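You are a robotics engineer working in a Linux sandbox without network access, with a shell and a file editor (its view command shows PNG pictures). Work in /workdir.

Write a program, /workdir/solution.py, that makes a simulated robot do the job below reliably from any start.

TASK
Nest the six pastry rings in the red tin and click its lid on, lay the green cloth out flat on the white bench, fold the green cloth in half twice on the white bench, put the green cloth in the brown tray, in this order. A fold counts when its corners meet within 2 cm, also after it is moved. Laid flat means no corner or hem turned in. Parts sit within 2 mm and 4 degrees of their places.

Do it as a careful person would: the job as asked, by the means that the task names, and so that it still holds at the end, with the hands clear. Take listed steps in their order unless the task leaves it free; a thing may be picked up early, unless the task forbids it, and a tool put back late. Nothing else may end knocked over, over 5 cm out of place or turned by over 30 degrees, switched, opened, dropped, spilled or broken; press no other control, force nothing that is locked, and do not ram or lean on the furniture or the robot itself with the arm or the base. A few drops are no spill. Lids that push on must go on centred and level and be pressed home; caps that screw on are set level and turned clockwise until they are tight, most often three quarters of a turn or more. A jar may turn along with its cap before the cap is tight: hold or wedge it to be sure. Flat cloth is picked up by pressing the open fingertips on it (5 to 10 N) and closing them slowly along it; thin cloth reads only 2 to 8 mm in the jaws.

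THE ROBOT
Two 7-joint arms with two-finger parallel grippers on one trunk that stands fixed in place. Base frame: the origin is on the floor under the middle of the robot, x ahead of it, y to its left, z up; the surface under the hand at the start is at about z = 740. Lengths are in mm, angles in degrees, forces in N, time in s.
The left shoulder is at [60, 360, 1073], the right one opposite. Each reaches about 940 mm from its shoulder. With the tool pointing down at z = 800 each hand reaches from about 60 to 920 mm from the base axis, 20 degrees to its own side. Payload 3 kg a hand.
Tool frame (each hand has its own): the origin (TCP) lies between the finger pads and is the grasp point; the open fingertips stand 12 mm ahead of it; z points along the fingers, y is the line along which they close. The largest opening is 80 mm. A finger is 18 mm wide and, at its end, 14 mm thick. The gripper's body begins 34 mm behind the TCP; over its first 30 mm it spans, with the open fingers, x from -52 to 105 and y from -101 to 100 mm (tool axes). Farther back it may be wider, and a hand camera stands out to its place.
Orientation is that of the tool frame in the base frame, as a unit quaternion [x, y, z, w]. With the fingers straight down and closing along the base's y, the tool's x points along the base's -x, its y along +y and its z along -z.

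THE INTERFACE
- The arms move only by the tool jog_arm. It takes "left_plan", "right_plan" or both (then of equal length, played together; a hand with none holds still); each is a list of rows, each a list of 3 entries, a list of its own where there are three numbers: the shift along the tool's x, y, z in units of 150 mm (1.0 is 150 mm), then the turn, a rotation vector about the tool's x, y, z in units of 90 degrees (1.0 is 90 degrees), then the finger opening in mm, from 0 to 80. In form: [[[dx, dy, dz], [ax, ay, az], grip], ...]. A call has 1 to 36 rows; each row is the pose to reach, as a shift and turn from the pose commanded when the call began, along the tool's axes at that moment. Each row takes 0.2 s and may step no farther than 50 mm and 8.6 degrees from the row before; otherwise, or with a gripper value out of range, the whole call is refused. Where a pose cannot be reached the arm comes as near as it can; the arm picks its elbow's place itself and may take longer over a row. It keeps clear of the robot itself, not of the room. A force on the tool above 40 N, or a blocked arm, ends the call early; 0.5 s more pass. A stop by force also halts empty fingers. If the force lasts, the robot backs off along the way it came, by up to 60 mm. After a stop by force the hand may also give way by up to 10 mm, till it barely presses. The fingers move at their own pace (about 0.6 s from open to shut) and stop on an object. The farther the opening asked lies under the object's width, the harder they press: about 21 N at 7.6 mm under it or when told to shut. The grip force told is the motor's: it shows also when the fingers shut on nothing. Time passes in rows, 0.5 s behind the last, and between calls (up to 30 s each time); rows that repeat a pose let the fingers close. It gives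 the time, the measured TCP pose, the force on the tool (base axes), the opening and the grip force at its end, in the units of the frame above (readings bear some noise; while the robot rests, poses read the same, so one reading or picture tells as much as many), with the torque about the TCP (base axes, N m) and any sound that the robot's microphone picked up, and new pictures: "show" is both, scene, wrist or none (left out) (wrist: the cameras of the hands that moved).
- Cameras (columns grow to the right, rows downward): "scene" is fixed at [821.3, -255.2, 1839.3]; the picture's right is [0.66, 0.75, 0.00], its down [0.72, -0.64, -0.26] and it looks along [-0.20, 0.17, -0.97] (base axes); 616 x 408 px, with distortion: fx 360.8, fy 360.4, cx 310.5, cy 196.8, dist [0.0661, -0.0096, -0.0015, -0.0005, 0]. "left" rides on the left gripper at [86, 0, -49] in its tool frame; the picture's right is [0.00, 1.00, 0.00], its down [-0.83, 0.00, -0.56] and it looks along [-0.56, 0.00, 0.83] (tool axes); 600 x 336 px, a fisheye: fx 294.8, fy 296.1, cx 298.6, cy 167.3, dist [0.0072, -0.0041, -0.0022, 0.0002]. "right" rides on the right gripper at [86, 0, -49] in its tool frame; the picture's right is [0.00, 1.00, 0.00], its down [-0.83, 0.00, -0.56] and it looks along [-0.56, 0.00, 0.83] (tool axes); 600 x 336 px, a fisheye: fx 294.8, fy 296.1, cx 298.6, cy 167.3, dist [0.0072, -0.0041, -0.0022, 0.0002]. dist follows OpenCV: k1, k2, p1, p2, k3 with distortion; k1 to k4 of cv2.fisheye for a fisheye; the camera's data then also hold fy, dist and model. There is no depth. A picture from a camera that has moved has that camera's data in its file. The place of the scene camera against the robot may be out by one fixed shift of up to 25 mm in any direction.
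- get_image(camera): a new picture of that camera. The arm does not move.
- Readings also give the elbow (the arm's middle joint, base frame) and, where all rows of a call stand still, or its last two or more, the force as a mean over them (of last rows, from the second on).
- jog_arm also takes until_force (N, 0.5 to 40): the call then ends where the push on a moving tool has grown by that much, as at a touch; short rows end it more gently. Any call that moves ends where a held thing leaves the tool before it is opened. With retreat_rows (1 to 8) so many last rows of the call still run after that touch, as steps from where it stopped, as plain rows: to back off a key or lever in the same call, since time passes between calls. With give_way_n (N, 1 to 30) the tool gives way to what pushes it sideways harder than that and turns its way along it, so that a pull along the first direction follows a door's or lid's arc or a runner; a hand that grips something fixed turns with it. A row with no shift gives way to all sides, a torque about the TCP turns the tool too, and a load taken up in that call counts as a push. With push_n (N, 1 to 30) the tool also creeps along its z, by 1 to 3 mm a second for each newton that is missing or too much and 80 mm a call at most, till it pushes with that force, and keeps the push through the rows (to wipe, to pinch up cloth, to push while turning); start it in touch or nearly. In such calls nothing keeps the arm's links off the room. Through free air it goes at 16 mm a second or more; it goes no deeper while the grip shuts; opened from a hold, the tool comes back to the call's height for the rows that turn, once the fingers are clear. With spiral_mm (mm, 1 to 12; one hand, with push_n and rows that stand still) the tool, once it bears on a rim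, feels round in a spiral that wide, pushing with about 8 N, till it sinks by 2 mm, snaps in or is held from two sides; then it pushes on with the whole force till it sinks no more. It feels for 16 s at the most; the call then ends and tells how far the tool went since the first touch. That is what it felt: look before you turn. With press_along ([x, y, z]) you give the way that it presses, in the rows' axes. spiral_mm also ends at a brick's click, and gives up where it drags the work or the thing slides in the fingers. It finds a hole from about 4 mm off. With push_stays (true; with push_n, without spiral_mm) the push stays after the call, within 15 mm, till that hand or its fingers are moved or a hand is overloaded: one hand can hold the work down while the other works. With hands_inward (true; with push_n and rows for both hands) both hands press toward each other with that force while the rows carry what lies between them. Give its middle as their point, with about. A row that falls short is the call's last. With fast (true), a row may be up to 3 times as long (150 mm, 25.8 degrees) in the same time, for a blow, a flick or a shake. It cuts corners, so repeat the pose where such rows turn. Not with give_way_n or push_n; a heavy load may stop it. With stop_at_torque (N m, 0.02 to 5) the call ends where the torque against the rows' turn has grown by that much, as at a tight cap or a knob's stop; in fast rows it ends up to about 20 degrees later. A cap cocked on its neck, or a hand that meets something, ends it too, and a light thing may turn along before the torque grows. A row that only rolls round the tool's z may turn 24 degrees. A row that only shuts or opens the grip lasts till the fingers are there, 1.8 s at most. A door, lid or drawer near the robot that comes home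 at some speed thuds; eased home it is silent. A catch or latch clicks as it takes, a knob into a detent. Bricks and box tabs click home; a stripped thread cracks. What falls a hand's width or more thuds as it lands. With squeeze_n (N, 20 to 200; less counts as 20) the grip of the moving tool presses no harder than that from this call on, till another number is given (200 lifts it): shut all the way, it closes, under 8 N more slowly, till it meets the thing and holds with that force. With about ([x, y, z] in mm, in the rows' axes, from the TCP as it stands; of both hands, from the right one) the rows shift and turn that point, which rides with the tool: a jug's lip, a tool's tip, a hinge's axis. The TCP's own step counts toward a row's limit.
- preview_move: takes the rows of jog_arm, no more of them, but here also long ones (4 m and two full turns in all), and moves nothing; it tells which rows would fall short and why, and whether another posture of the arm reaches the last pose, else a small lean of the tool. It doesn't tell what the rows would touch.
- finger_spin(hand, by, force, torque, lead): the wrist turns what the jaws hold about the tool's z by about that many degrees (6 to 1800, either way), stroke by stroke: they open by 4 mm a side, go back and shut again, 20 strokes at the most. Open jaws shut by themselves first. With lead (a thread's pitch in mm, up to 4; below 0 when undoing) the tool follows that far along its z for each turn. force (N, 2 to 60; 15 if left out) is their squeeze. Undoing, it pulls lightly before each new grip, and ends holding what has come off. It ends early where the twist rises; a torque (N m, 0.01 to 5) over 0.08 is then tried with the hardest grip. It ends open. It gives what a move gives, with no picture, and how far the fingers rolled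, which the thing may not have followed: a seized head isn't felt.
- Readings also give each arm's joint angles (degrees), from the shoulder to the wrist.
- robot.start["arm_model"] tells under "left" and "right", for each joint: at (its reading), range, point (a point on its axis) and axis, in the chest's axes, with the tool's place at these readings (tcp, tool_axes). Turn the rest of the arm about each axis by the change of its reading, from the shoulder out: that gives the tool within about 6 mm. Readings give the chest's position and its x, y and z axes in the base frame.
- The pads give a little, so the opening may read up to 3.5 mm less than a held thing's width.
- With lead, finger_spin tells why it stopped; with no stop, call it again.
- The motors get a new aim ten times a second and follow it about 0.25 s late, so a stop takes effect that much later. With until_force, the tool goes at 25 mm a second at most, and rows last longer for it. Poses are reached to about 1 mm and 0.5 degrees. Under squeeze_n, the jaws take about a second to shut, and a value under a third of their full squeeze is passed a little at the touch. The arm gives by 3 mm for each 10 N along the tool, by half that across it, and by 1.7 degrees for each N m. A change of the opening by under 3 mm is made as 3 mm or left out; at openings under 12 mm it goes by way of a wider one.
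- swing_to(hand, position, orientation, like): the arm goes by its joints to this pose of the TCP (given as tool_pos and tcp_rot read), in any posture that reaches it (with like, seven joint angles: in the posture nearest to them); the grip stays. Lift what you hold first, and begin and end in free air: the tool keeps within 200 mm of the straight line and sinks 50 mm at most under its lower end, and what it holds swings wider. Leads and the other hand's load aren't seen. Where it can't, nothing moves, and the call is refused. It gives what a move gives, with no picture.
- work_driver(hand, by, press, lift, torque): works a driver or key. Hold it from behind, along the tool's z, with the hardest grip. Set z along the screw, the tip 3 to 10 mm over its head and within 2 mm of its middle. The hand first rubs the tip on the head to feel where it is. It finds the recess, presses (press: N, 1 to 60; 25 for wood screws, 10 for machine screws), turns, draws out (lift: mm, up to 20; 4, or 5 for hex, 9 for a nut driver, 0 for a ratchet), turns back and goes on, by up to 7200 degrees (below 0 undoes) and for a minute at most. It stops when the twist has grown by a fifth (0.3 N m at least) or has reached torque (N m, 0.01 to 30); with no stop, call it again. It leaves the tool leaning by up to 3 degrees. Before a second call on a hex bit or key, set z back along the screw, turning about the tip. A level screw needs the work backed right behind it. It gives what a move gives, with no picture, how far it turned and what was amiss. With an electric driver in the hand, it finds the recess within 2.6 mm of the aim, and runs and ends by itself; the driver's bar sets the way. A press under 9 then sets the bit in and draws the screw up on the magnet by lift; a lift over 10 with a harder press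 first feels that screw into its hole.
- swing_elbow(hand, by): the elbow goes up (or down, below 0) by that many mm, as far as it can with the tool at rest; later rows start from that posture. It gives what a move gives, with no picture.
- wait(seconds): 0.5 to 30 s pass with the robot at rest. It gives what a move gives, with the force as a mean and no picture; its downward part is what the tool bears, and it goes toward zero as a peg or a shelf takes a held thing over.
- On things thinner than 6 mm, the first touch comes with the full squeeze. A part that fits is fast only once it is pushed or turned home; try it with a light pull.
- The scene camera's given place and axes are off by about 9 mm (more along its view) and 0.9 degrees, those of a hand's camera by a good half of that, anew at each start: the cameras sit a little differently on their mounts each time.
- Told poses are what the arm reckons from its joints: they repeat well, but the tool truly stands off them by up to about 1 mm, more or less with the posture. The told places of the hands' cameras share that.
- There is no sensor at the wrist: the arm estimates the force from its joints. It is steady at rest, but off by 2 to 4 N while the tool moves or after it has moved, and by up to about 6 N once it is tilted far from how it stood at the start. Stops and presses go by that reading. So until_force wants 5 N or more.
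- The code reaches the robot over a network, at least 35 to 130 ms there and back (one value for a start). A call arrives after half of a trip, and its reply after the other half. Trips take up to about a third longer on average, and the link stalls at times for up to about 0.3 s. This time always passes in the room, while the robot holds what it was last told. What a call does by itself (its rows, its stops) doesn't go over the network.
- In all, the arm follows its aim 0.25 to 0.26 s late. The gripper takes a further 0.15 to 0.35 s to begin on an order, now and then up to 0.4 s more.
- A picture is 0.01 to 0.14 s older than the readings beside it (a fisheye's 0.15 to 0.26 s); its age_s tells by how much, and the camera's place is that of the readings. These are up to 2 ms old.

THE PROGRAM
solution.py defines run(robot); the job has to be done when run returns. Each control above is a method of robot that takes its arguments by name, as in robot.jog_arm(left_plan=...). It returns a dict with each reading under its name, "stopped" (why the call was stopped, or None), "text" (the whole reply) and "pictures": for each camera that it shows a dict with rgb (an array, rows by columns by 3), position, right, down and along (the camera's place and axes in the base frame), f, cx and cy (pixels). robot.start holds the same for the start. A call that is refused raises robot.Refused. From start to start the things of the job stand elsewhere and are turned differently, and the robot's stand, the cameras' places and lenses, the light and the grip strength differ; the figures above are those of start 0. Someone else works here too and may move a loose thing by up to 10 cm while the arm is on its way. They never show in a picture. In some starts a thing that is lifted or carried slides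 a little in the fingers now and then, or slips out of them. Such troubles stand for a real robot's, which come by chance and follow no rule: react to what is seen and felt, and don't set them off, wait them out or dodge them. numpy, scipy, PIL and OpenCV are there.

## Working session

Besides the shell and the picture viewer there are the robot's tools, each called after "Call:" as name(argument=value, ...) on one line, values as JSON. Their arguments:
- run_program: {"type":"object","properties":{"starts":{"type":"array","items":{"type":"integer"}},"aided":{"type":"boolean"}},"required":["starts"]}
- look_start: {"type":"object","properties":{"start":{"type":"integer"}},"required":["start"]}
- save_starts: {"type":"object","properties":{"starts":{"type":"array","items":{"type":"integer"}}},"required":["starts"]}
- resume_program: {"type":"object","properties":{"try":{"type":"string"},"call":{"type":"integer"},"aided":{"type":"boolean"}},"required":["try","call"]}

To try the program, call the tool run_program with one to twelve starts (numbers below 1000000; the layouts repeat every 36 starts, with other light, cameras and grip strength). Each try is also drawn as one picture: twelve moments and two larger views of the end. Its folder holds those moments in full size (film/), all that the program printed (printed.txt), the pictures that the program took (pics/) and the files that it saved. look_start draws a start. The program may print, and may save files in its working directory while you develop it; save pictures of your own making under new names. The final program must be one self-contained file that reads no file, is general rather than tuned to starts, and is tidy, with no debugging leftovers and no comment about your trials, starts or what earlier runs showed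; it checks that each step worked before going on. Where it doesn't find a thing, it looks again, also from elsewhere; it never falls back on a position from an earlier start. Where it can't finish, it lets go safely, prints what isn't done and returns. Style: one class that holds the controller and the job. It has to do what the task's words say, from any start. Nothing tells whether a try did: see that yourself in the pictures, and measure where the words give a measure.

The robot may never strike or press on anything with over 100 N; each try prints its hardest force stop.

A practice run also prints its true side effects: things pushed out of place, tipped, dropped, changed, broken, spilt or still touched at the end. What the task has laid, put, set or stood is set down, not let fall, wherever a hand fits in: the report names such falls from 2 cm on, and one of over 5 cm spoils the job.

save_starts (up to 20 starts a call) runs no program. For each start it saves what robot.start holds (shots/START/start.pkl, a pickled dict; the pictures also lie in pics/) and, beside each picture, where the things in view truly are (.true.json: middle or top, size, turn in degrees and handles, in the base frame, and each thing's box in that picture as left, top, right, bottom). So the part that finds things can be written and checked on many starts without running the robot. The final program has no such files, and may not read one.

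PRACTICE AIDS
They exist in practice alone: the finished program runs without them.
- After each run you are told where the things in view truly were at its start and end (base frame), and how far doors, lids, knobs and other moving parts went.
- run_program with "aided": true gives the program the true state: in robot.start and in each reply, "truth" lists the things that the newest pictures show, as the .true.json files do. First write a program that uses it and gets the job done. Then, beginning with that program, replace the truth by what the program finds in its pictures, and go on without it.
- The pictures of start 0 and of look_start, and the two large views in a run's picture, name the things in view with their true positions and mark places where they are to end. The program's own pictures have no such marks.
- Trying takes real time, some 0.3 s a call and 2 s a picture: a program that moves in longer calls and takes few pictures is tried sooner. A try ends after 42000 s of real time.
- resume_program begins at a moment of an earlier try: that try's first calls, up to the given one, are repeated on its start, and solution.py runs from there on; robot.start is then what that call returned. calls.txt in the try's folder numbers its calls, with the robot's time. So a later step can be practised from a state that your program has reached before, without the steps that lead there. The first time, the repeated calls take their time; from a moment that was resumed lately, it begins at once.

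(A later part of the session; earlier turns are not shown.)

```bash
cd /workdir && cat src/50_room.py; cat dev/dev.py dev/cd.py
```

```text
    # ------------------------------------------------------------ making room

    def slide_tin(self, xy):
        """Takes the closed tin by its knob and shifts it, barely off the bench, without turning it."""
        for _ in range(6):
            hand, foot = self.tin_hand(), self.seat("lid")
            if np.linalg.norm(foot[:2] - xy) < 12:
                return
            self.park(OTHER[hand])
            grasps = [pose_at(foot, foot[2] + hold_height("lid"), self.bearing(hand, foot) + SIDE[hand] * twist, tilt)
                      for tilt in TILTS for twist in sorted(range(-180, 91, 15), key=abs)]
            grasp = max(grasps, key=lambda pose: min(8, self.slack(hand, self.close_view(hand, pose)), self.path_slack(
                hand, [shifted(pose, 50 * UP), pose, np.r_[xy, pose[2:]], np.r_[xy, pose[2] + 50, pose[3:]]])))
            self.grip[hand] = KNOB + 16
            fits = detect_round(self.look_from(hand, self.close_view(hand, grasp)), "lid", foot[2])
            if not fits:
                self.places["lid"] = self.places["tin"]
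                self.find_again("lid")
            self.places["tin"] = np.r_[(fits[0].foot if fits else self.places["lid"])[:2], BENCH_Z]
            if fits and np.linalg.norm(fits[0].foot - foot) < 12:
                grasp[:2] = fits[0].foot[:2]
                with suppress(Failed):
                    self.shift_tin(hand, grasp, xy)
        raise Failed("the tin could not be shifted")

    def shift_tin(self, hand, grasp, xy):
        self.go(hand, shifted(grasp, 45 * UP), shifted(grasp, 20 * UP), speed=150)
        self.grasp(hand, "lid", grasp, self.seat("lid"))
        start = shifted(self.pose(hand), 2 * UP)
        goal = np.r_[xy, start[2:]]
        ease = np.r_[unit(goal - start)[:2], 0.0] * min(6, np.linalg.norm(goal - start) / 8)
        if self.go(hand, start, shifted(start, ease), shifted(start, 3 * ease), shifted(goal, -3 * ease),
                   shifted(goal, -ease), goal, speed=100):
            self.go(hand, shifted(goal, -5 * UP), until_force=6)
        self.places["tin"] = np.r_[self.pose(hand)[:2], BENCH_Z]
        self.release(hand)

    def find_tray(self):
        """Looks for the tray, first where it was last seen."""
        spots = [(x, y) for y in (-420, -200) for x in (560, 420, 700)]
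        self.grip[RIGHT] = 80.0
        for xy in ([] if self.tray is None else [self.tray.middle]) + spots:
            for _ in range(2):
                tray = detect_tray(self.look_from(RIGHT, self.view_pose(RIGHT, np.array(xy, float), 440)))
                if tray is None:
                    break
                if np.linalg.norm(tray.middle - xy) < 70:
                    self.tray = tray
                    return
                xy = tray.middle
        raise Failed("the tray is not found")

    def slide_tray(self, xy, axis):
        """Takes the tray by a long rim and slides it to a place, with its long sides at this heading.

        It turns at the right end of the bench, clear of the cloth.
        """
        self.park(LEFT)
        for _ in range(5):
            self.find_tray()
            start, goal = np.r_[self.tray.middle, self.tray.axis], np.r_[xy, axis]
            if np.linalg.norm(goal[:2] - start[:2]) < 10 and abs(goal[2] - start[2]) < 4:
                return
            right, left = sorted((start, goal), key=lambda place: place[1])
            bend = np.r_[left[0], right[1], left[2]] if left[1] - right[1] > 40 else (start + goal) / 2
            places = [start + share * (bend - start) for share in (0, 0.04, 0.15, 0.36, 0.57, 0.78, 0.95)]
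            places += [bend + share * (goal - bend) for share in (0.05, 0.22, 0.43, 0.64, 0.85, 0.96, 1)]
            path = [pose_at(place[:2] + (TRAY[1] / 2 - 1) * across(direction(place[2])), TRAY_RIM_Z + 2, place[2])
                    for place in places]
            self.grip[RIGHT] = 24.0
            self.travel(RIGHT, shifted(path[0], 24 * UP), z=830, dwell=2)
            if self.go(RIGHT, path[0], until_force=6):
                self.fingers([RIGHT], 0, 0)
                if self.gap(RIGHT) > LEAST_GAP and self.go(RIGHT, *path[1:], speed=100):
                    self.tray.middle = xy
                self.fingers([RIGHT], 16, 16)
            self.go(RIGHT, shifted(self.pose(RIGHT), 50 * UP), speed=150)
        raise Failed("the tray could not be slid")

    def make_room(self):
        """Chooses where on the bench to work on the cloth, and takes the tin out of the way."""
        self.park(LEFT)
        self.find_tray()
        self.tray_home, self.tin_home = (self.tray.middle, self.tray.axis), self.places["tin"][:2]
        self.work = np.array([max(self.near_edge + 190, 600), max(self.tray.corners[:, 1].max() + 305, 0)])
        self.cloth = self.work
        aside = np.array([730, self.left_edge - 80])
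        if self.places["tin"][1] < aside[1] - 30 or self.places["tin"][0] < aside[0] - 100:
            self.slide_tin(aside)


import pickle, time, traceback
np.set_printoptions(precision=1, suppress=True, linewidth=220)
def log(*a):
    with open('log.txt','a') as f: print(*a,file=f)
def tname(n): return n.replace(' pastry ring','').replace('red tin lid','lid').replace('red tin','tin').replace('green cloth','cloth')
class Dev(Job):
    n=0
    def __init__(s,robot):
        super().__init__(robot); s.T={}; s.see(robot.start); s.t0=time.time()
    def see(s,r):
        for t in r.get('truth') or []: s.T[tname(t['name'])]=t
    def log(s,*a): log(f"[{s.state['clock']:.0f}s p{s.n}]",*a)
    def jog(s,plans,**o):
        super().jog(plans,**o)
        for l in s.state['text'].split('\n'):
            if not l.startswith(('left_','right_','chest','clock','left joints allow','right joints allow','stops so far')) and 'as much as was asked' not in l: s.log('  !',l[:200])
    def shoot(s,hand):
        real=s.robot.get_image; box={}
        class P:
            def get_image(_,camera):
                box['r']=real(camera=camera); return box['r']
        rob=s.robot; s.robot=P()
        try: shot=super().shoot(hand)
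        finally: s.robot=rob
        s.n+=1; s.see(box['r']); shot.n=s.n
        pickle.dump((box['r']['pictures'][hand],box['r'].get('truth'),dict(hand=hand,pose=shot.pose,gap=s.gap(hand),tint=s.tint[hand],mount=s.mount[hand])),open(f'p{s.n:03d}_{hand}.pkl','wb'))
        return shot
    def scene(s):
        r=s.robot.get_image(camera='scene'); s.n+=1; s.see(r)
        pickle.dump((r['pictures']['scene'],r.get('truth'),{}),open(f'p{s.n:03d}_scene.pkl','wb'))
def traced(name,show=lambda s,a,r:''):
    f=getattr(Job,name)
    def g(s,*a,**k):
        try: r=f(s,*a,**k)
        except Failed as e:
            s.log(name,'FAILED',e); raise
        s.log(name,*[x for x in a if isinstance(x,str)],show(s,a,r)); return r
    setattr(Dev,name,g)
def guarded(s,f):
    try: f()
    except Failed as e: s.log('FAILED',e); print('FAILED',e)
    except Exception: s.log(traceback.format_exc()); print(traceback.format_exc().strip().split("\n")[-1][:150])
    s.log('END real',int(time.time()-s.t0))
def own(s):
    c=s.T.get('cloth')
    if not c: return ''
    o=np.array(c['own_corners']); d=np.linalg.norm(o[:,None]-o,axis=2); n=np.sort(d,axis=1)
    return f"own {[[int(round(v)) for v in p] for p in o]} nn {n[:,1].max():.0f} all {d.max():.0f} open {c['lies_open']} top {c['top_z']:.0f}".replace(', ',',')
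def mapimg(s,shot,points=None):
    rgb=pickle.load(open(f'p{shot.n:03d}_{shot.hand}.pkl','rb'))[0]['rgb']
    im=map_of(shot,np.ascontiguousarray(rgb[...,::-1]))
    if points is not None:
        for c in find_corners(points): cv2.circle(im,tuple(int(v) for v in to_cells(c.tip)),4,(0,255,255),1)
    for p in (s.T.get('cloth') or {}).get('own_corners',[]): cv2.drawMarker(im,tuple(int(v) for v in to_cells(p)),(0,0,255),cv2.MARKER_CROSS,5,1)
    cv2.imwrite(f'm{shot.n:03d}.jpg',im[:400,130:650][::-1,::-1])
_shoot=Dev.shoot
def shoot(s,hand):
    s.last=_shoot(s,hand); return s.last
Dev.shoot=shoot
def rs(r): return f"mid {r.middle} ax {r.axis:.0f} L {r.lengths} B {r.breadths} rough {r.rough:.0f} blunt {r.blunt:.0f}"
def see_show(s,a,r):
    r=r[0]
    mapimg(s,s.last,r)
    if r is None: return 'none'
    return f"area {area(r)/1e3:.0f} "+' '.join(f"({c.tip[0]:.0f},{c.tip[1]:.0f} a{c.angle:.0f} b{c.blunt:.0f})" for c in find_corners(r))+'\n      '+rs(fit_rectangle(r))+'\n      '+own(s)
traced('cloth_outline',see_show)
def G(s): return f"gaps {s.gap(LEFT)} {s.gap(RIGHT)}"
def F(s,h): return np.array(s.state[h+'_contact_force'])
_jog=Dev.jog
def jog(s,plans,**o):
    _jog(s,plans,**o)
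    if 'push_n' in o and 'press_along' not in o and list(plans.values())[0][-1][2]==0: s.log('pinch',*[f"{x} {s.pose(x)} Fz {F(s,x)[2]:.0f} gap {s.gap(x)}" for x in plans])
Dev.jog=jog
traced('stretch',lambda s,a,r:f"{r:.0f} {G(s)} F {F(s,LEFT)} {F(s,RIGHT)}")
traced('trail',lambda s,a,r:f"{a[1]:.0f} gap {s.gap(a[0])}")
traced('lay',lambda s,a,r:f"{G(s)} {s.pose(LEFT)} {s.pose(RIGHT)}")
traced('slide_tin',lambda s,a,r:f"{s.places['tin']}")
traced('find_tray',lambda s,a,r:rs(s.tray)+f" true {s.T.get('brown tray',{}).get('centre')}")
traced('make_room',lambda s,a,r:f"work {s.work} near {s.near_edge:.0f} left {s.left_edge:.0f}")
traced('choose_edge',lambda s,a,r:'none' if r[0] is None else f"{r[0].corners[LEFT].tip} {r[0].corners[RIGHT].tip} way {r[0].way} flaw {r[0].flaw:.0f} {'OVER' if r[1] else ''}")
traced('open_corner',lambda s,a,r:f'{a[0].tip} {a[0].size:.0f}')
for _n in ('put_down','lay_by_diagonal','lay_by_edge','take_anywhere','fold_over','stow','slide_tray','spread'): traced(_n)
_seam=seam_contrast
def seam_contrast(shot,start,along):
    r=_seam(shot,start,along); log(f'   seam p{shot.n} {start} {heading(along):.0f} {r:.3f}'); return r
MOUNTS={27:([4.58,-3.06,6.69,.52,-.66,.04,.32],[-2.85,-2.75,8.06,-.21,.23,-.01,.33]),11:([.93,1.96,-12.39,-.07,.4,-.62,.09],[4.05,3.38,.16,-.43,.86,.04,.12])}
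def resumed(robot,st=None,mount=None):
    s=Dev(robot); s.scene()
    s.mount={h:np.array(m,float) for h,m in zip(HANDS,mount or MOUNTS[st])}
    for h in HANDS: s.grip[h]=80. if s.gap(h)>12 else 0.
    b=s.T['white bench']['top']; s.near_edge=b[0]-340; s.left_edge=b[1]+610
    t=s.T.get('tin') or s.T['lid']; s.places={'tin':np.r_[t['centre'][:2],BENCH_Z]}; s.places['lid']=s.places['tin']; s.nested=[*RINGS,'lid']
    c=np.array(s.T['brown tray']['centre'][:2] if 'brown tray' in s.T else s.T['shift tray']['top'][:2]); s.tray_home=(np.array([b[0]-140,b[1]-400.]),0.)
    s.tray=SimpleNamespace(middle=c,axis=0.,corners=c+np.array([[-160,-125],[160,-125],[160,125],[-160,125.]]))
    s.work=np.array([max(s.near_edge+190,600),max(b[1]+30,0)],float); s.tin_home=np.array([s.near_edge+200,b[1]+250.]); s.cloth=np.array(s.T['cloth']['centre'][:2])
    return s
_carry=Job.move_pair
def move_pair(s,*a,**k):
    r=_carry(s,*a,**k)
    if getattr(s,'verbose',0): s.scene(); s.log('  carry',np.array(a[-1][:5]),G(s),own(s))
    return r
Job.move_pair=move_pair
def J(s): return ' '.join(str([int(q) for q in s.state[h+'_joint angles']]).replace(' ','') for h in HANDS)
_cn=corner_near
def corner_near(shot,xy,way,reach,z=BENCH_Z+2):
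    s=Dev.me
    try: r=_cn(shot,xy,way,reach,z)
    except Failed: mapimg(s,shot); log(f'   corner p{shot.n} {shot.hand} NOT FOUND near {xy}'); raise
    c=r; r=c.tip; sq=c.square-r
    o=np.array((s.T.get('cloth') or {}).get('own_corners',[[0,0,0]])); o=o[np.argsort(np.linalg.norm(o[:,:2]-r,axis=1)+(o[:,2]>765)*99)]
    mapimg(s,shot); log(f'   corner p{shot.n} {shot.hand} {r} moved {r-xy} true-seen {o[0,:2]-r} z{o[0,2]:.0f} a{c.angle:.0f} sq {sq}'); return c
_init=Dev.__init__
def init(s,robot): _init(s,robot); Dev.me=s; s.stroke=8.; s.peel=12.; s.k1=(29.,54.); s.scoop_pitch=11.
Dev.__init__=init
def rel(s,line):
    o=oc(s); f=direction(line-90); l=direction(line); d=np.linalg.norm(o[:,None]-o,axis=2)
    return f"(v,u,z) {[[round((q-o[0])[:2]@f),round((q-o[0])[:2]@l),round(q[2])] for q in o]} nn {np.sort(d,axis=1)[:,1].max():.0f} all {d.max():.0f}".replace(', ',',')
def side_views(s,xy,yaws,hand=LEFT):
    s.grip[hand]=80.
    for yaw in yaws:
        p=pose_at(np.array(xy)-25*direction(yaw),795,yaw); s.look_from(hand,p,z=800)
def oc(s): s.scene(); return np.array(s.T['cloth']['own_corners'])
def dbg(s):
    if getattr(s,'verbose',0): s.scene(); s.log('  at',s.pose(LEFT),s.pose(RIGHT),G(s),own(s))
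    if getattr(s,'verbose',0)>1 and s.pose(LEFT)[2]<800: s.shoot(LEFT); s.shoot(RIGHT)
Job.dbg=dbg
_pinch=Job.pinch
def pinch(s,poses,ways=None):
    _pinch(s,poses,ways); s.dbg()
Job.pinch=pinch
def spread_rows(s,hand,openings,pitches,now_pitch,fw,pin):
    here=s.pose(hand); g0=max(s.gap(hand),4); out=[]
    for g,p in zip(openings,pitches):
        q=shifted(turned(here,across(fw),p-now_pitch),pin*fw*(max(g,4)-g0)/2)
        r=s.rows(hand,[q])[0]; r[2]=float(g); out.append(r)
    return out

_see=Job.see_cloth
def see_cloth(s,*a,**k):
    if s.state['clock']>getattr(s,'limit',1500): raise RuntimeError('dev time limit')
    return _see(s,*a,**k)
Job.see_cloth=see_cloth
MOUNTS[10]=[[-2.2, -0.43, -7.26, 0.24, -0.1, -0.14, 0.26], [3.31, -0.51, 7.36, 0.13, 0.21, -0.07, 0.35]]
def shake(s,hands,offsets):
    s.jog({h:s.rows(h,[shifted(s.pose(h),np.array(o,float)) for o in offsets]) for h in hands},fast=True)

_td=Job.touch_down
def touch_down(s,poses):
    _td(s,poses); s.log('touch',*[f"{h} z {s.pose(h)[2]:.1f} Fz {F(s,h)[2]:.0f}" for h in poses])
Job.touch_down=touch_down
```

```bash
cd /workdir && cat dev/h0.py dev/k0.py dev/k1.py dev/h1.py dev/g5.py; cat dev/ed.py dev/off.py; cat fr.py
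```

```text
def corner_views(s,tag,hand,tip,yaw0,views):
    s.park(OTHER[hand]); s.grip[hand]=80.; ns=[]
    for dy,tilt,z,d in views:
        yaw=yaw0+dy; m=s.bearing(hand,tip)-SIDE[hand]*45; yaw=m+wrap(yaw-m)
        p=pose_at(tip,z,yaw,tilt); p[:2]-=(tool_axes(p)@CAMERA)[:2]+d*direction(yaw)
        if s.slack(hand,p)<5: ns.append(0); continue
        ns.append(s.look_from(hand,p,z=808).n)
    s.go(hand,s.lean(hand,raised(s.pose(hand),860)))
    s.log('VIEWS',tag,hand,ns,tip,round(yaw0))
def stack(s):
    o=oc(s); d=np.linalg.norm(o[:,None]-o,axis=2); r=o[np.argsort(o[:,2])]
    k=[[round(q[0]-r[0,0]),round(q[1]-r[0,1]),round(q[2]-BENCH_Z)] for q in o]
    return f"{k} at {r[0,:2].round()} nn {np.sort(d,axis=1)[:,1].max():.0f} all {d.max():.0f} top {s.T['cloth']['top_z']-BENCH_Z:.0f}".replace(', ',',')
def I(v): return str(np.round(v).astype(int).tolist()).replace(' ','')
def named(s):
    """L,T near (base, top of fold 1); l,t far"""
    o=oc(s); k=s.names; top=s.T['cloth']['top_z']-BENCH_Z
    L,T,l,t=(o[k[n]] for n in 'LTlt'); Z=np.array([0,0,BENCH_Z])
    d=np.linalg.norm(o[:,None]-o,axis=2)
    if np.linalg.norm(L-l)>200: return f"L{I(L-Z)} T-L{I(T-L)} l{I(l-Z)} t-l{I(t-l)} nn {max(np.linalg.norm(T-L),np.linalg.norm(t-l)):.0f} top {top:.0f}"
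    return f"L{I(L-Z)} T{I(T-L)} t{I(t-L)} l{I(l-L)} all {d.max():.0f} top {top:.0f}"
def name_corners(s):
    o=oc(s); k=lambda d:int(np.argmax(o[:,:2]@np.array(d)))
    s.names=dict(L=k([-1,1]),T=k([-1,-1]),l=k([1,1]),t=k([1,-1]))
def mark(s,*a):
    s.log('MARK',*a)
    if getattr(s,'loud',0): print(f"[{s.state['clock']:.0f}]",*a)
def after(name,f):
    g=getattr(Dev,name)
    def h(s,*a,**k):
        r=g(s,*a,**k)
        if s.T: f(s,a,r)
        return r
    setattr(Dev,name,h)
_fo=Dev.fold_over
def fold_over(s,points,n):
    if n==0: name_corners(s)
    f=s.plan_fold(points,n); s.log('plan',n,f and (f.tilts,round(f.line)))
    _fo(s,points,n); mark(s,f'fold{n+1}',named(s))
Dev.fold_over=fold_over
after('spread',lambda s,a,r:(s.scene(),mark(s,'flat',own(s))))
after('iron',lambda s,a,r:len(a[0])==2 and s.log('  ironed',named(s)))
after('seen_corners',lambda s,a,r:s.log('  ends',r[LEFT],r[RIGHT],G(s),named(s)))
after('stow',lambda s,a,r:mark(s,'stowed',named(s)))
after('make_room',lambda s,a,r:s.log('MOUNT',[np.round(s.mount[h],2).tolist() for h in HANDS]))
_lf=lies_folded
def lies_folded(p,n):
    r=_lf(p,n); log('   lies_folded',n,r,rs(fit_rectangle(p,snap=0))); return r
def whole(s):
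    s.do(); s.scene()
    if s.T: mark(s,'end',stack(s)); print('end',stack(s))
import os
def rings_state(s):
    t=s.T.get('tin'); 
    return ' '.join(f"{n[:2]}{np.linalg.norm(np.array(s.T[n]['centre'][:2])-t['centre'][:2]):.1f}" for n in s.nested if n in s.T) if t else ''
traced('offset_in_tin',lambda s,a,r:f"{r} true {rings_state(s)}")
for _n in ('nest_ring','close_tin','take_stock','find_again','aim','grasp'): traced(_n)
after('fill_tin',lambda s,a,r:(s.scene(),mark(s,'tin',rings_state(s))))
def probe(s,xy,yaw=-90,f=10):
    s.grip[LEFT]=0.; p=s.pinch_pose(LEFT,xy,yaw,-8); s.travel(LEFT,raised(p,PRESS_Z+26),z=PRESS_Z+26)
    s.go(LEFT,raised(p,PRESS_Z+9),speed=60); s.go(LEFT,raised(p,PRESS_Z-4),speed=10,until_force=5)
    s.fingers([LEFT],*[0]*7,push_n=f); r=(round(s.pose(LEFT)[2]-PRESS_Z,1),round(F(s,LEFT)[2])); s.lift_hands([LEFT],22); return r
def inspect(s,points):
    tips=side_corners(points,90.,1); line=heading(tips[LEFT]-tips[RIGHT])
    corner_views(s,'f2',LEFT,tips[LEFT],line-135,[(0,25,815,10),(0,-12,800,85),(0,10,805,-10)])
    o=oc(s); u,v=direction(line-90),-direction(line); uv=o[:,:2]@np.array([u,v]).T; lo=uv.min(axis=0)
    if np.ptp(uv,axis=0).max()>45 or lo@np.array([u,v])[:,0]<s.near_edge+3: return
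    at=lambda a,b:(lo+[a,b])@np.array([u,v])
    r=[probe(s,at(a,b),line-180) for a,b in ((44,39),(8,39),(-4,39),(44,13),(44,1))]
    s.log('PROBES',str(r).replace(' ',''),I(uv-lo)); s.grip[LEFT]=40.; s.lift_hands([LEFT],60); mark(s,'probed',named(s))
def attempts(s,variants):
    global RIDGE,RIDGE_OPENING
    s.fill_tin(); s.make_room(); k=list(os.urandom(2))
    while s.state['clock']<s.limit-330:
        points=s.spread(); s.limit+=200; k=[k[0]+1,k[1]+1]
        for n in (0,1):
            RIDGE,RIDGE_OPENING=variants[k[n]%len(variants)]; mark(s,'variant',n,RIDGE,RIDGE_OPENING)
            try: s.fold_over(points,n)
            except Failed: s.put_down(); break
            points=s.see_cloth(); lies_folded(points,n+1)
            o=oc(s)
            if n==0 and np.sort(np.linalg.norm(o[:,None]-o,axis=2),axis=1)[:,1].max()>45: break
        else: inspect(s,points)
        s.limit-=200
def run(robot):
    s=Dev(robot); s.limit=1350; guarded(s,lambda:attempts(s,[(48.,64.),(35.,50.),(52.5,74.)]))
def profile(s,tag):
    o=oc(s); L=o[s.names['L']]; keep=s.pose(LEFT),s.grip[LEFT]; s.grip[LEFT]=80.
    p=pose_at(L[:2]+[85,8],800,-90,-10); n=s.look_from(LEFT,p,z=815).n
    s.go(LEFT,raised(s.pose(LEFT),820)); s.log('PROFILE',tag,n,named(s))
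_iron=Dev.iron
def iron(s,poses,way):
    second=len(poses)==2 and way[0]<-.7
    if second and not getattr(s,'did',0): s.did=1; profile(s,'released')
    _iron(s,poses,way)
    if second: profile(s,'ironed')
Dev.iron=iron
def run(robot):
    s=resumed(robot,27); s.loud=1; s.limit=9999
    def f():
        p=s.see_cloth(); s.fold_over(p,0); p=s.see_cloth(); lies_folded(p,1); s.fold_over(p,1); p=s.see_cloth(); lies_folded(p,2)
    guarded(s,f)
def run(robot):
    s=Dev(robot); s.limit=1300; guarded(s,lambda:whole(s))
import re
def sub(f,a,b,n=1):
    p='/workdir/src/'+f; s=open(p).read(); assert s.count(a)>=1,(f,a); assert n==0 or s.count(a)==n,(f,a,s.count(a)); open(p,'w').write(s.replace(a,b))
def method(f,name,new):
    p='/workdir/src/'+f; s=open(p).read()
    m=re.search(r'^( *)def '+name+r'\(.*?(?=^\1(?:def |# ---)|^# ---|^class |\Z)',s,re.S|re.M); assert m,(f,name)
    tail=re.search(r'\n*\Z',m[0])[0]
    open(p,'w').write(s[:m.start()]+(new.strip('\n')+tail if new.strip() else '')+s[m.end():])
import pickle,glob,sys,os
exec(open('/workdir/src/10_head.py').read())
for _f in sorted(glob.glob('/workdir/src/2*.py')): exec(open(_f).read())
sys.path.insert(0,'/workdir')
from mont import mont
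np.set_printoptions(precision=2, suppress=True, linewidth=200)
def tname(n): return n.replace(' pastry ring','').replace('red tin lid','lid').replace('red tin','tin').replace('green cloth','cloth')
def load(d,n,mount=None):
    f=glob.glob(f'/workdir/runs/{d}/p{int(n):03d}_*.pkl')[0]
    p,t,m=pickle.load(open(f,'rb'))
    s=make_shot(p,m['hand'],m['pose'],m['gap'],m['tint'],m['mount'] if mount is None else mount)
    s.rgb=p['rgb']; s.T={tname(x['name']):x for x in t or []}; s.meta=m
    return s
def big(s,k=3): return cv2.resize(cv2.cvtColor(s.rgb,cv2.COLOR_RGB2BGR),None,fx=k,fy=k,interpolation=cv2.INTER_CUBIC)
def dots(im,px,c,k=3,r=2):
    for p in np.reshape(px,(-1,2)): cv2.circle(im,tuple(int(round(v)) for v in (p+.5)*k-.5),r,c,-1)
import sys,re,glob,numpy as np
np.set_printoptions(precision=0,suppress=True,sign='+',formatter={'float':lambda v:f'{v:+3.0f}'})
def nums(s): return np.array([float(v) for v in re.findall(r'-?\d+\.?\d*',s)])
def cs(l):
    g=lambda k:nums(re.search(r'(?<![-\w])'+k+r'\[(.*?)\]',l)[1])
    L=g('L')
    if 'T-L' in l: lo=g('l'); return dict(L=L,T=L+g('T-L'),l=lo,t=lo+g('t-l'))
    return dict(L=L,T=L+g('T'),t=L+g('t'),l=L+g('l'))
for n in '01':
 for d in sorted(sum((glob.glob(f'runs/{r}*') for r in sys.argv[1:]),[])):
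  for blk in open(d+'/log.txt').read().split('] plan ')[1:]:
    if blk[0]!=n: continue
    m=re.search(r'MARK fold.*|fold_over FAILED',blk)
    if not m or 'FAIL' in m[0]: continue
    blk=blk[:m.end()]; E=[(nums(a).reshape(2,2),cs(b)) for a,b in re.findall(r'  ends (.*) gaps (.*)',blk)]; F=cs(m[0])
    P=re.findall(r'pinch left \[(.*?)\].*?gap ([\d.]+) right \[(.*?)\].*gap ([\d.]+)',blk)[-1]; held=np.array([nums(P[0])[:2],nums(P[2])[:2]])
    tk,c0=E[0]; b,c1=E[-1]
    if n=='0':
        T0=np.array([c0['T'],c0['t']]); B0=np.array([c0['L'],c0['l']]); B=np.array([c1['L'],c1['l']]); B2=np.array([F['L'],F['l']]); T2=np.array([F['T'],F['t']])
        print(d[-3:],'seen-true taken x',(tk-T0[:,:2])[:,0],'y',(tk-T0[:,:2])[:,1],'z',T0[:,2],'flap',(held-T0[:,:2])[:,1],'base x',(b-B[:,:2])[:,0],'y',(b-B[:,:2])[:,1],'len',np.linalg.norm((B0-T0)[:,:2],axis=1)-490,'skew',np.array([T0[0,1]-T0[1,1],B[0,1]-B[1,1]]),'drag',(B2-B)[:,1],'=> x',(T2-B2)[:,0],'y',(T2-B2)[:,1])
    else:
        print(d[-3:],'seen-l',tk[0]-c0['l'][:2],'seen-t',tk[0]-c0['t'][:2],'held-l',held[0]-c0['l'][:2],'flaps',(tk-held)[:,0],'base-L',b[0]-c1['L'][:2],'drag',(F['L']-c1['L'])[:2],'=> T',F['T']-F['L'],'t',F['t']-F['L'],'l',F['l']-F['L'])
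```

```bash
cd /workdir && python3 fr.py 107 | cut -c1-260
```

```text
106 seen-true taken x [ -3 +11] y [ +3  -6] z [ +1 +16] flap [+79 +71] base x [ -4  +1] y [ -0  +1] len [ +0 -14] skew [-23  -9] drag [ -4  +2] => x [ +1  -8] y [ -5  -8]
t76 seen-true taken x [ +1  +2] y [ -2  -1] z [ +1  +2] flap [+82 +86] base x [ -2  +2] y [ +7  -6] len [-12  +2] skew [ +8 -16] drag [ +3  -3] => x [ +0 -14] y [ -5 -11]
t78 seen-true taken x [-16  +3] y [-16  -0] z [+13  +8] flap [+37 +56] base x [ -4  +5] y [ -5  +9] len [-18  -7] skew [+47 +54] drag [ +7  -5] => x [ -7  -6] y [-27  -9]
t79 seen-true taken x [ -6  +2] y [ -5  +1] z [+10  +3] flap [+76 +87] base x [ -8  +0] y [ -2  -1] len [ -8  +2] skew [+16 +20] drag [ +0  -2] => x [ -4 -14] y [-18  -6]
t90 seen-true taken x [ -1  -1] y [ -5  +0] z [+15  +5] flap [+79 +88] base x [ -4  -3] y [ -1  -3] len [ -3 -12] skew [+10  +1] drag [ +2  +0] => x [-14 -14] y [-17  -5]
t90 seen-true taken x [ -1  -4] y [ +3  -1] z [ +1  +6] flap [+78 +76] base x [ -2  +3] y [ -2  +5] len [ +0 -15] skew [-14 +11] drag [ -4  +5] => x [ +5  -5] y [-11  -8]
t92 seen-true taken x [ +4  +1] y [ +0  +4] z [ +5 +15] flap [+86 +90] base x [ -0 +15] y [ -5 +11] len [ -8 -17] skew [+22 +31] drag [ -1  -5] => x [ +8  +6] y [-14  +9]
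t92 seen-true taken x [ +0  +2] y [ -2  +2] z [ +6  +6] flap [+74 +77] base x [ -5  +8] y [ +4 +16] len [-12 -12] skew [-16  -5] drag [ -1  -3] => x [ +3  +3] y [ -5 +13]
t95 seen-true taken x [ -2  +2] y [-10  -1] z [ +1  +4] flap [+76 +85] base x [ -6  +3] y [ -7  +5] len [-14  -6] skew [+14 +17] drag [ -5  +7] => x [ -3 -10] y [-33  -8]
106 seen-l [ -0  +5] seen-t [ +8 +13] held-l [-74 -23] flaps [+74 +76] base-L [-13  +8] drag [ +1 +11] => T [ -5 -11  -2] t [-18  -7  -2] l [ -9  -5  +2]
t76 seen-l [ -1  +3] seen-t [+13 +14] held-l [-85 -24] flaps [+84 +86] base-L [ -3  +3] drag [ +1  +2] => T [ -4  -8  +2] t [ -4 -12  +2] l [ +4  +7 +12]
t78 seen-l [ +9  +9] seen-t [+15 +18] held-l [-78  -1] flaps [+87 +80] base-L [ -5  +1] drag [ +6  -2] => T [-10 -27  +0] t [-15 -20  +1] l [-11  -5  +4]
t79 seen-l [ -0  +0] seen-t [+14  +6] held-l [-86 -20] flaps [+86 +85] base-L [ -9  -2] drag [-14 -66] => T [+49 +85 -45] t [-11 +105 -50] l [-73 +35 -34]
t90 seen-l [ -3  +2] seen-t [+11  +7] held-l [-58 -23] flaps [+55 +55] base-L [-11  +1] drag [ +3  +0] => T [-17 -15  -2] t [-16  -6  +3] l [-14  +1 +16]
t90 seen-l [ +2  +5] seen-t [ +7 +13] held-l [-84 -19] flaps [+86 +85] base-L [ -0  +3] drag [ +1  -1] => T [ +1 -14  +4] t [ +2  -3  +1] l [+13  -2 +16]
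t92 seen-l [+14 +17] seen-t [ +8  +8] held-l [-73  -1] flaps [+87 +82] base-L [ +7  +4] drag [-25  -5] => T [ +1 -15  +4] t [ -1  +2  +6] l [+27 -26 +54]
t92 seen-l [+14 +14] seen-t [+11  +1] held-l [-60 -13] flaps [+74 +75] base-L [ -2  +3] drag [ +6  +3] => T [ -4  -9  +2] t [ +2  +2  +5] l [+25  -9 +19]
t95 seen-l [ -1  +4] seen-t [ +9 +12] held-l [-86 -22] flaps [+85 +86] base-L [ -5  -0] drag [ +2 +31] => T [-19 -23  +6] t [-14  -7 +11] l [+12 -30 +35]
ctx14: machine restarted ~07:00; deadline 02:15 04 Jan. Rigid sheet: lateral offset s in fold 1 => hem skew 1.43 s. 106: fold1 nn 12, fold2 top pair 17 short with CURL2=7
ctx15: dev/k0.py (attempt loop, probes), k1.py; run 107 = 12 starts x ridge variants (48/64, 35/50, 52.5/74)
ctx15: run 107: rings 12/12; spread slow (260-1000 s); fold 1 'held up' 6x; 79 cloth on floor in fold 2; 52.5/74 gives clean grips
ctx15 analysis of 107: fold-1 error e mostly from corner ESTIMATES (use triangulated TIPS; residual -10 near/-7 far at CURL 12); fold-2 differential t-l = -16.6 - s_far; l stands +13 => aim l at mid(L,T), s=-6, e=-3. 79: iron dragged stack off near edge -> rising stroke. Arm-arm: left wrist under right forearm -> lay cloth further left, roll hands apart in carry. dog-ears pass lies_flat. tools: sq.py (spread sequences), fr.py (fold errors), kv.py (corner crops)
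```

```bash
cd /workdir && grep -n "MOUNT\|MARK\|plan " runs/107_start79/log.txt | cut -c1-220; sed -n '392,440p' runs/107_start79/calls.txt | cut -c1-150; cat dev/mock.py; cat /tmp/m5.py
```

```text
42:[337s p53] MARK tin te0.0 pi1.0 or1.0 ye0.0 gr0.0 pu0.0 li0.0
47:[359s p56] MOUNT [[0.4, 3.09, 1.73, 0.05, 0.11, 0.71, 0.31], [-0.97, -0.12, 6.92, -0.44, -0.37, 0.17, 0.27]]
109:[609s p72] MARK flat own [[432,245,750],[783,239,741],[776,-253,743],[428,-237,750]] nn 351 all 605 open 0.98 top 752
110:[609s p72] MARK variant 0 52.5 74.0
111:[609s p73] plan 0 ({'left': -8, 'right': 8}, 180)
131:[691s p88] MARK fold1 L[428,99,7] T-L[-4,-18,0] l[781,77,1] t-l[-14,-6,6] nn 18 top 16
136:[701s p90] MARK variant 1 52.5 74.0
137:[701s p90] plan 1 ({'left': -8, 'right': -8}, 87)
152:[760s p100] MARK fold2 L[416,34,-689] T[49,85,-45] t[-11,105,-50] l[-73,35,-34] all 132 top -662
392 674.1 s jog_arm
393 675.3 s jog_arm
394 676.7 s jog_arm
395 678.8 s jog_arm
396 689.5 s jog_arm
397 690.8 s jog_arm
398 690.8 s get_image
399 690.9 s get_image
400 693.0 s jog_arm
401 695.0 s jog_arm
402 701.4 s jog_arm
403 701.4 s get_image
404 701.6 s get_image
405 704.7 s jog_arm
406 708.5 s jog_arm
407 710.6 s jog_arm
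408 710.7 s get_image
409 710.8 s get_image
410 711.0 s get_image
411 712.4 s jog_arm
412 714.0 s jog_arm
413 715.8 s jog_arm
414 721.8 s jog_arm
415 725.6 s jog_arm
416 725.6 s get_image
417 725.8 s get_image
418 727.5 s jog_arm
419 727.6 s get_image
420 727.7 s get_image
421 729.1 s jog_arm
422 730.9 s jog_arm
423 732.1 s jog_arm
424 733.4 s jog_arm
425 734.6 s jog_arm
426 736.1 s jog_arm
427 737.9 s jog_arm
428 745.1 s jog_arm
429 746.0 s jog_arm
430 746.1 s get_image
431 747.8 s jog_arm
432 748.9 s jog_arm
433 750.4 s jog_arm
434 752.2 s jog_arm
435 759.0 s jog_arm
436 760.0 s jog_arm
437 760.0 s get_image
438 760.1 s get_image
439 761.6 s jog_arm
440 764.9 s jog_arm
# crude dry run of the cloth motions: perfect arm, no pictures
import sys,types,numpy as np,pickle
src=open('/workdir/solution.py').read(); import os; os.chdir('/tmp'); exec(src)
class R:
    class Refused(Exception): pass
    def __init__(s): s.start=pickle.load(open('/workdir/shots/10/start.pkl','rb')); s.st=dict(s.start); s.short=0; s.bad=[]
    def jog_arm(s,fast=False,**k):
        st=dict(s.st); n=0
        for h in HANDS:
            rows=k.get(h+'_plan')
            if not rows: continue
            n=len(rows); assert 1<=n<=36,n
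            a=np.array([[0]*6]+[[*r[0],*r[1]] for r in rows],float); d=np.diff(a,axis=0); m=3 if fast else 1
            assert np.linalg.norm(d[:,:3],axis=1).max()*150<=50*m+.01,('long row',np.linalg.norm(d[:,:3],axis=1).max()*150)
            rr=Rotation.from_rotvec(a[:,3:]*90,degrees=True); assert np.degrees((rr[:-1].inv()*rr[1:]).magnitude()).max()<=8.6*m,('turn',np.degrees((rr[:-1].inv()*rr[1:]).magnitude()))
            A=Rotation.from_quat(st[h+'_tcp_rot']); p0=np.array(st[h+'_tool_pos']); y0=Dev.me.pose(h)[3]
            for i in range(1,n+1):
                p=p0+A.apply(a[i,:3]*150); B=A*rr[i]; e=Rotation.from_matrix(B.as_matrix()@DOWN).as_euler('ZYX',degrees=True); y0+=wrap(e[0]-y0)
                sl=Dev.me.slack(h,np.r_[p,y0,e[1:]])
                if sl<-2: s.short=min(s.short,sl); s.bad.append((round(sl),h,p.round().tolist(),round(y0),e[1:].round().tolist()))
            st[h+'_tool_pos']=p.tolist(); st[h+'_tcp_rot']=B.as_quat().tolist(); st[h+'_finger_gap']=max(rows[-1][2],2.4)
            q=list(st[h+'_joint angles']); q[6]=SIDE[h]*(y0-Dev.me.bearing(h,p)); st[h+'_joint angles']=q
        st['clock']+=n*.2+.6; st['stopped']=None; st['text']=''; s.st=st; return st
def job(near,by):
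    s=Dev(R()); s.near_edge=near; s.left_edge=by+610; s.places={'tin':np.array([730,by+530,740.])}
    c=np.array([near+200,by-400.]); s.tray=SimpleNamespace(middle=c,axis=0.,corners=c+np.array([[-160,-125],[160,-125],[160,125],[-160,125.]]))
    s.work=s.cloth=np.array([max(near+190,600),max(by+30,0)],float); s.shoot=lambda h:SimpleNamespace(hand=h); s.scene=lambda:None; globals()['has_moved']=lambda *a:False
    return s
def rect(mid,L=490,B=350,ang=90):
    m=np.zeros(MAP_SHAPE,np.uint8); a,b=direction(ang),direction(ang+90)
    cv2.fillPoly(m,[to_cells(np.array([mid+i*a*L/2+j*b*B/2 for i,j in((1,1),(-1,1),(-1,-1),(1,-1))])).round().astype(np.int32)],1); return border(m)
exec(open('/workdir/dev/mock.py').read())
for near,by in ((220,-110),(470,-10)):
    s=job(near,by); x=s.work[0]; y=HEM_Y-118
    s.shoot=lambda h:SimpleNamespace(hand=h,n=1)
    for h in HANDS: s.park(h)
    p=rect(np.array([x-176+85,y]),232,170,90)
    s.T['cloth']=dict(own_corners=[[x-176+i,88-i,744] for i in range(4)],top_z=760); s.names=dict(L=0,T=1,l=2,t=3)
    t=s.state['clock']; inspect(s,p); print(s.state['clock']-t,len(s.robot.bad),s.robot.bad[:2])
```

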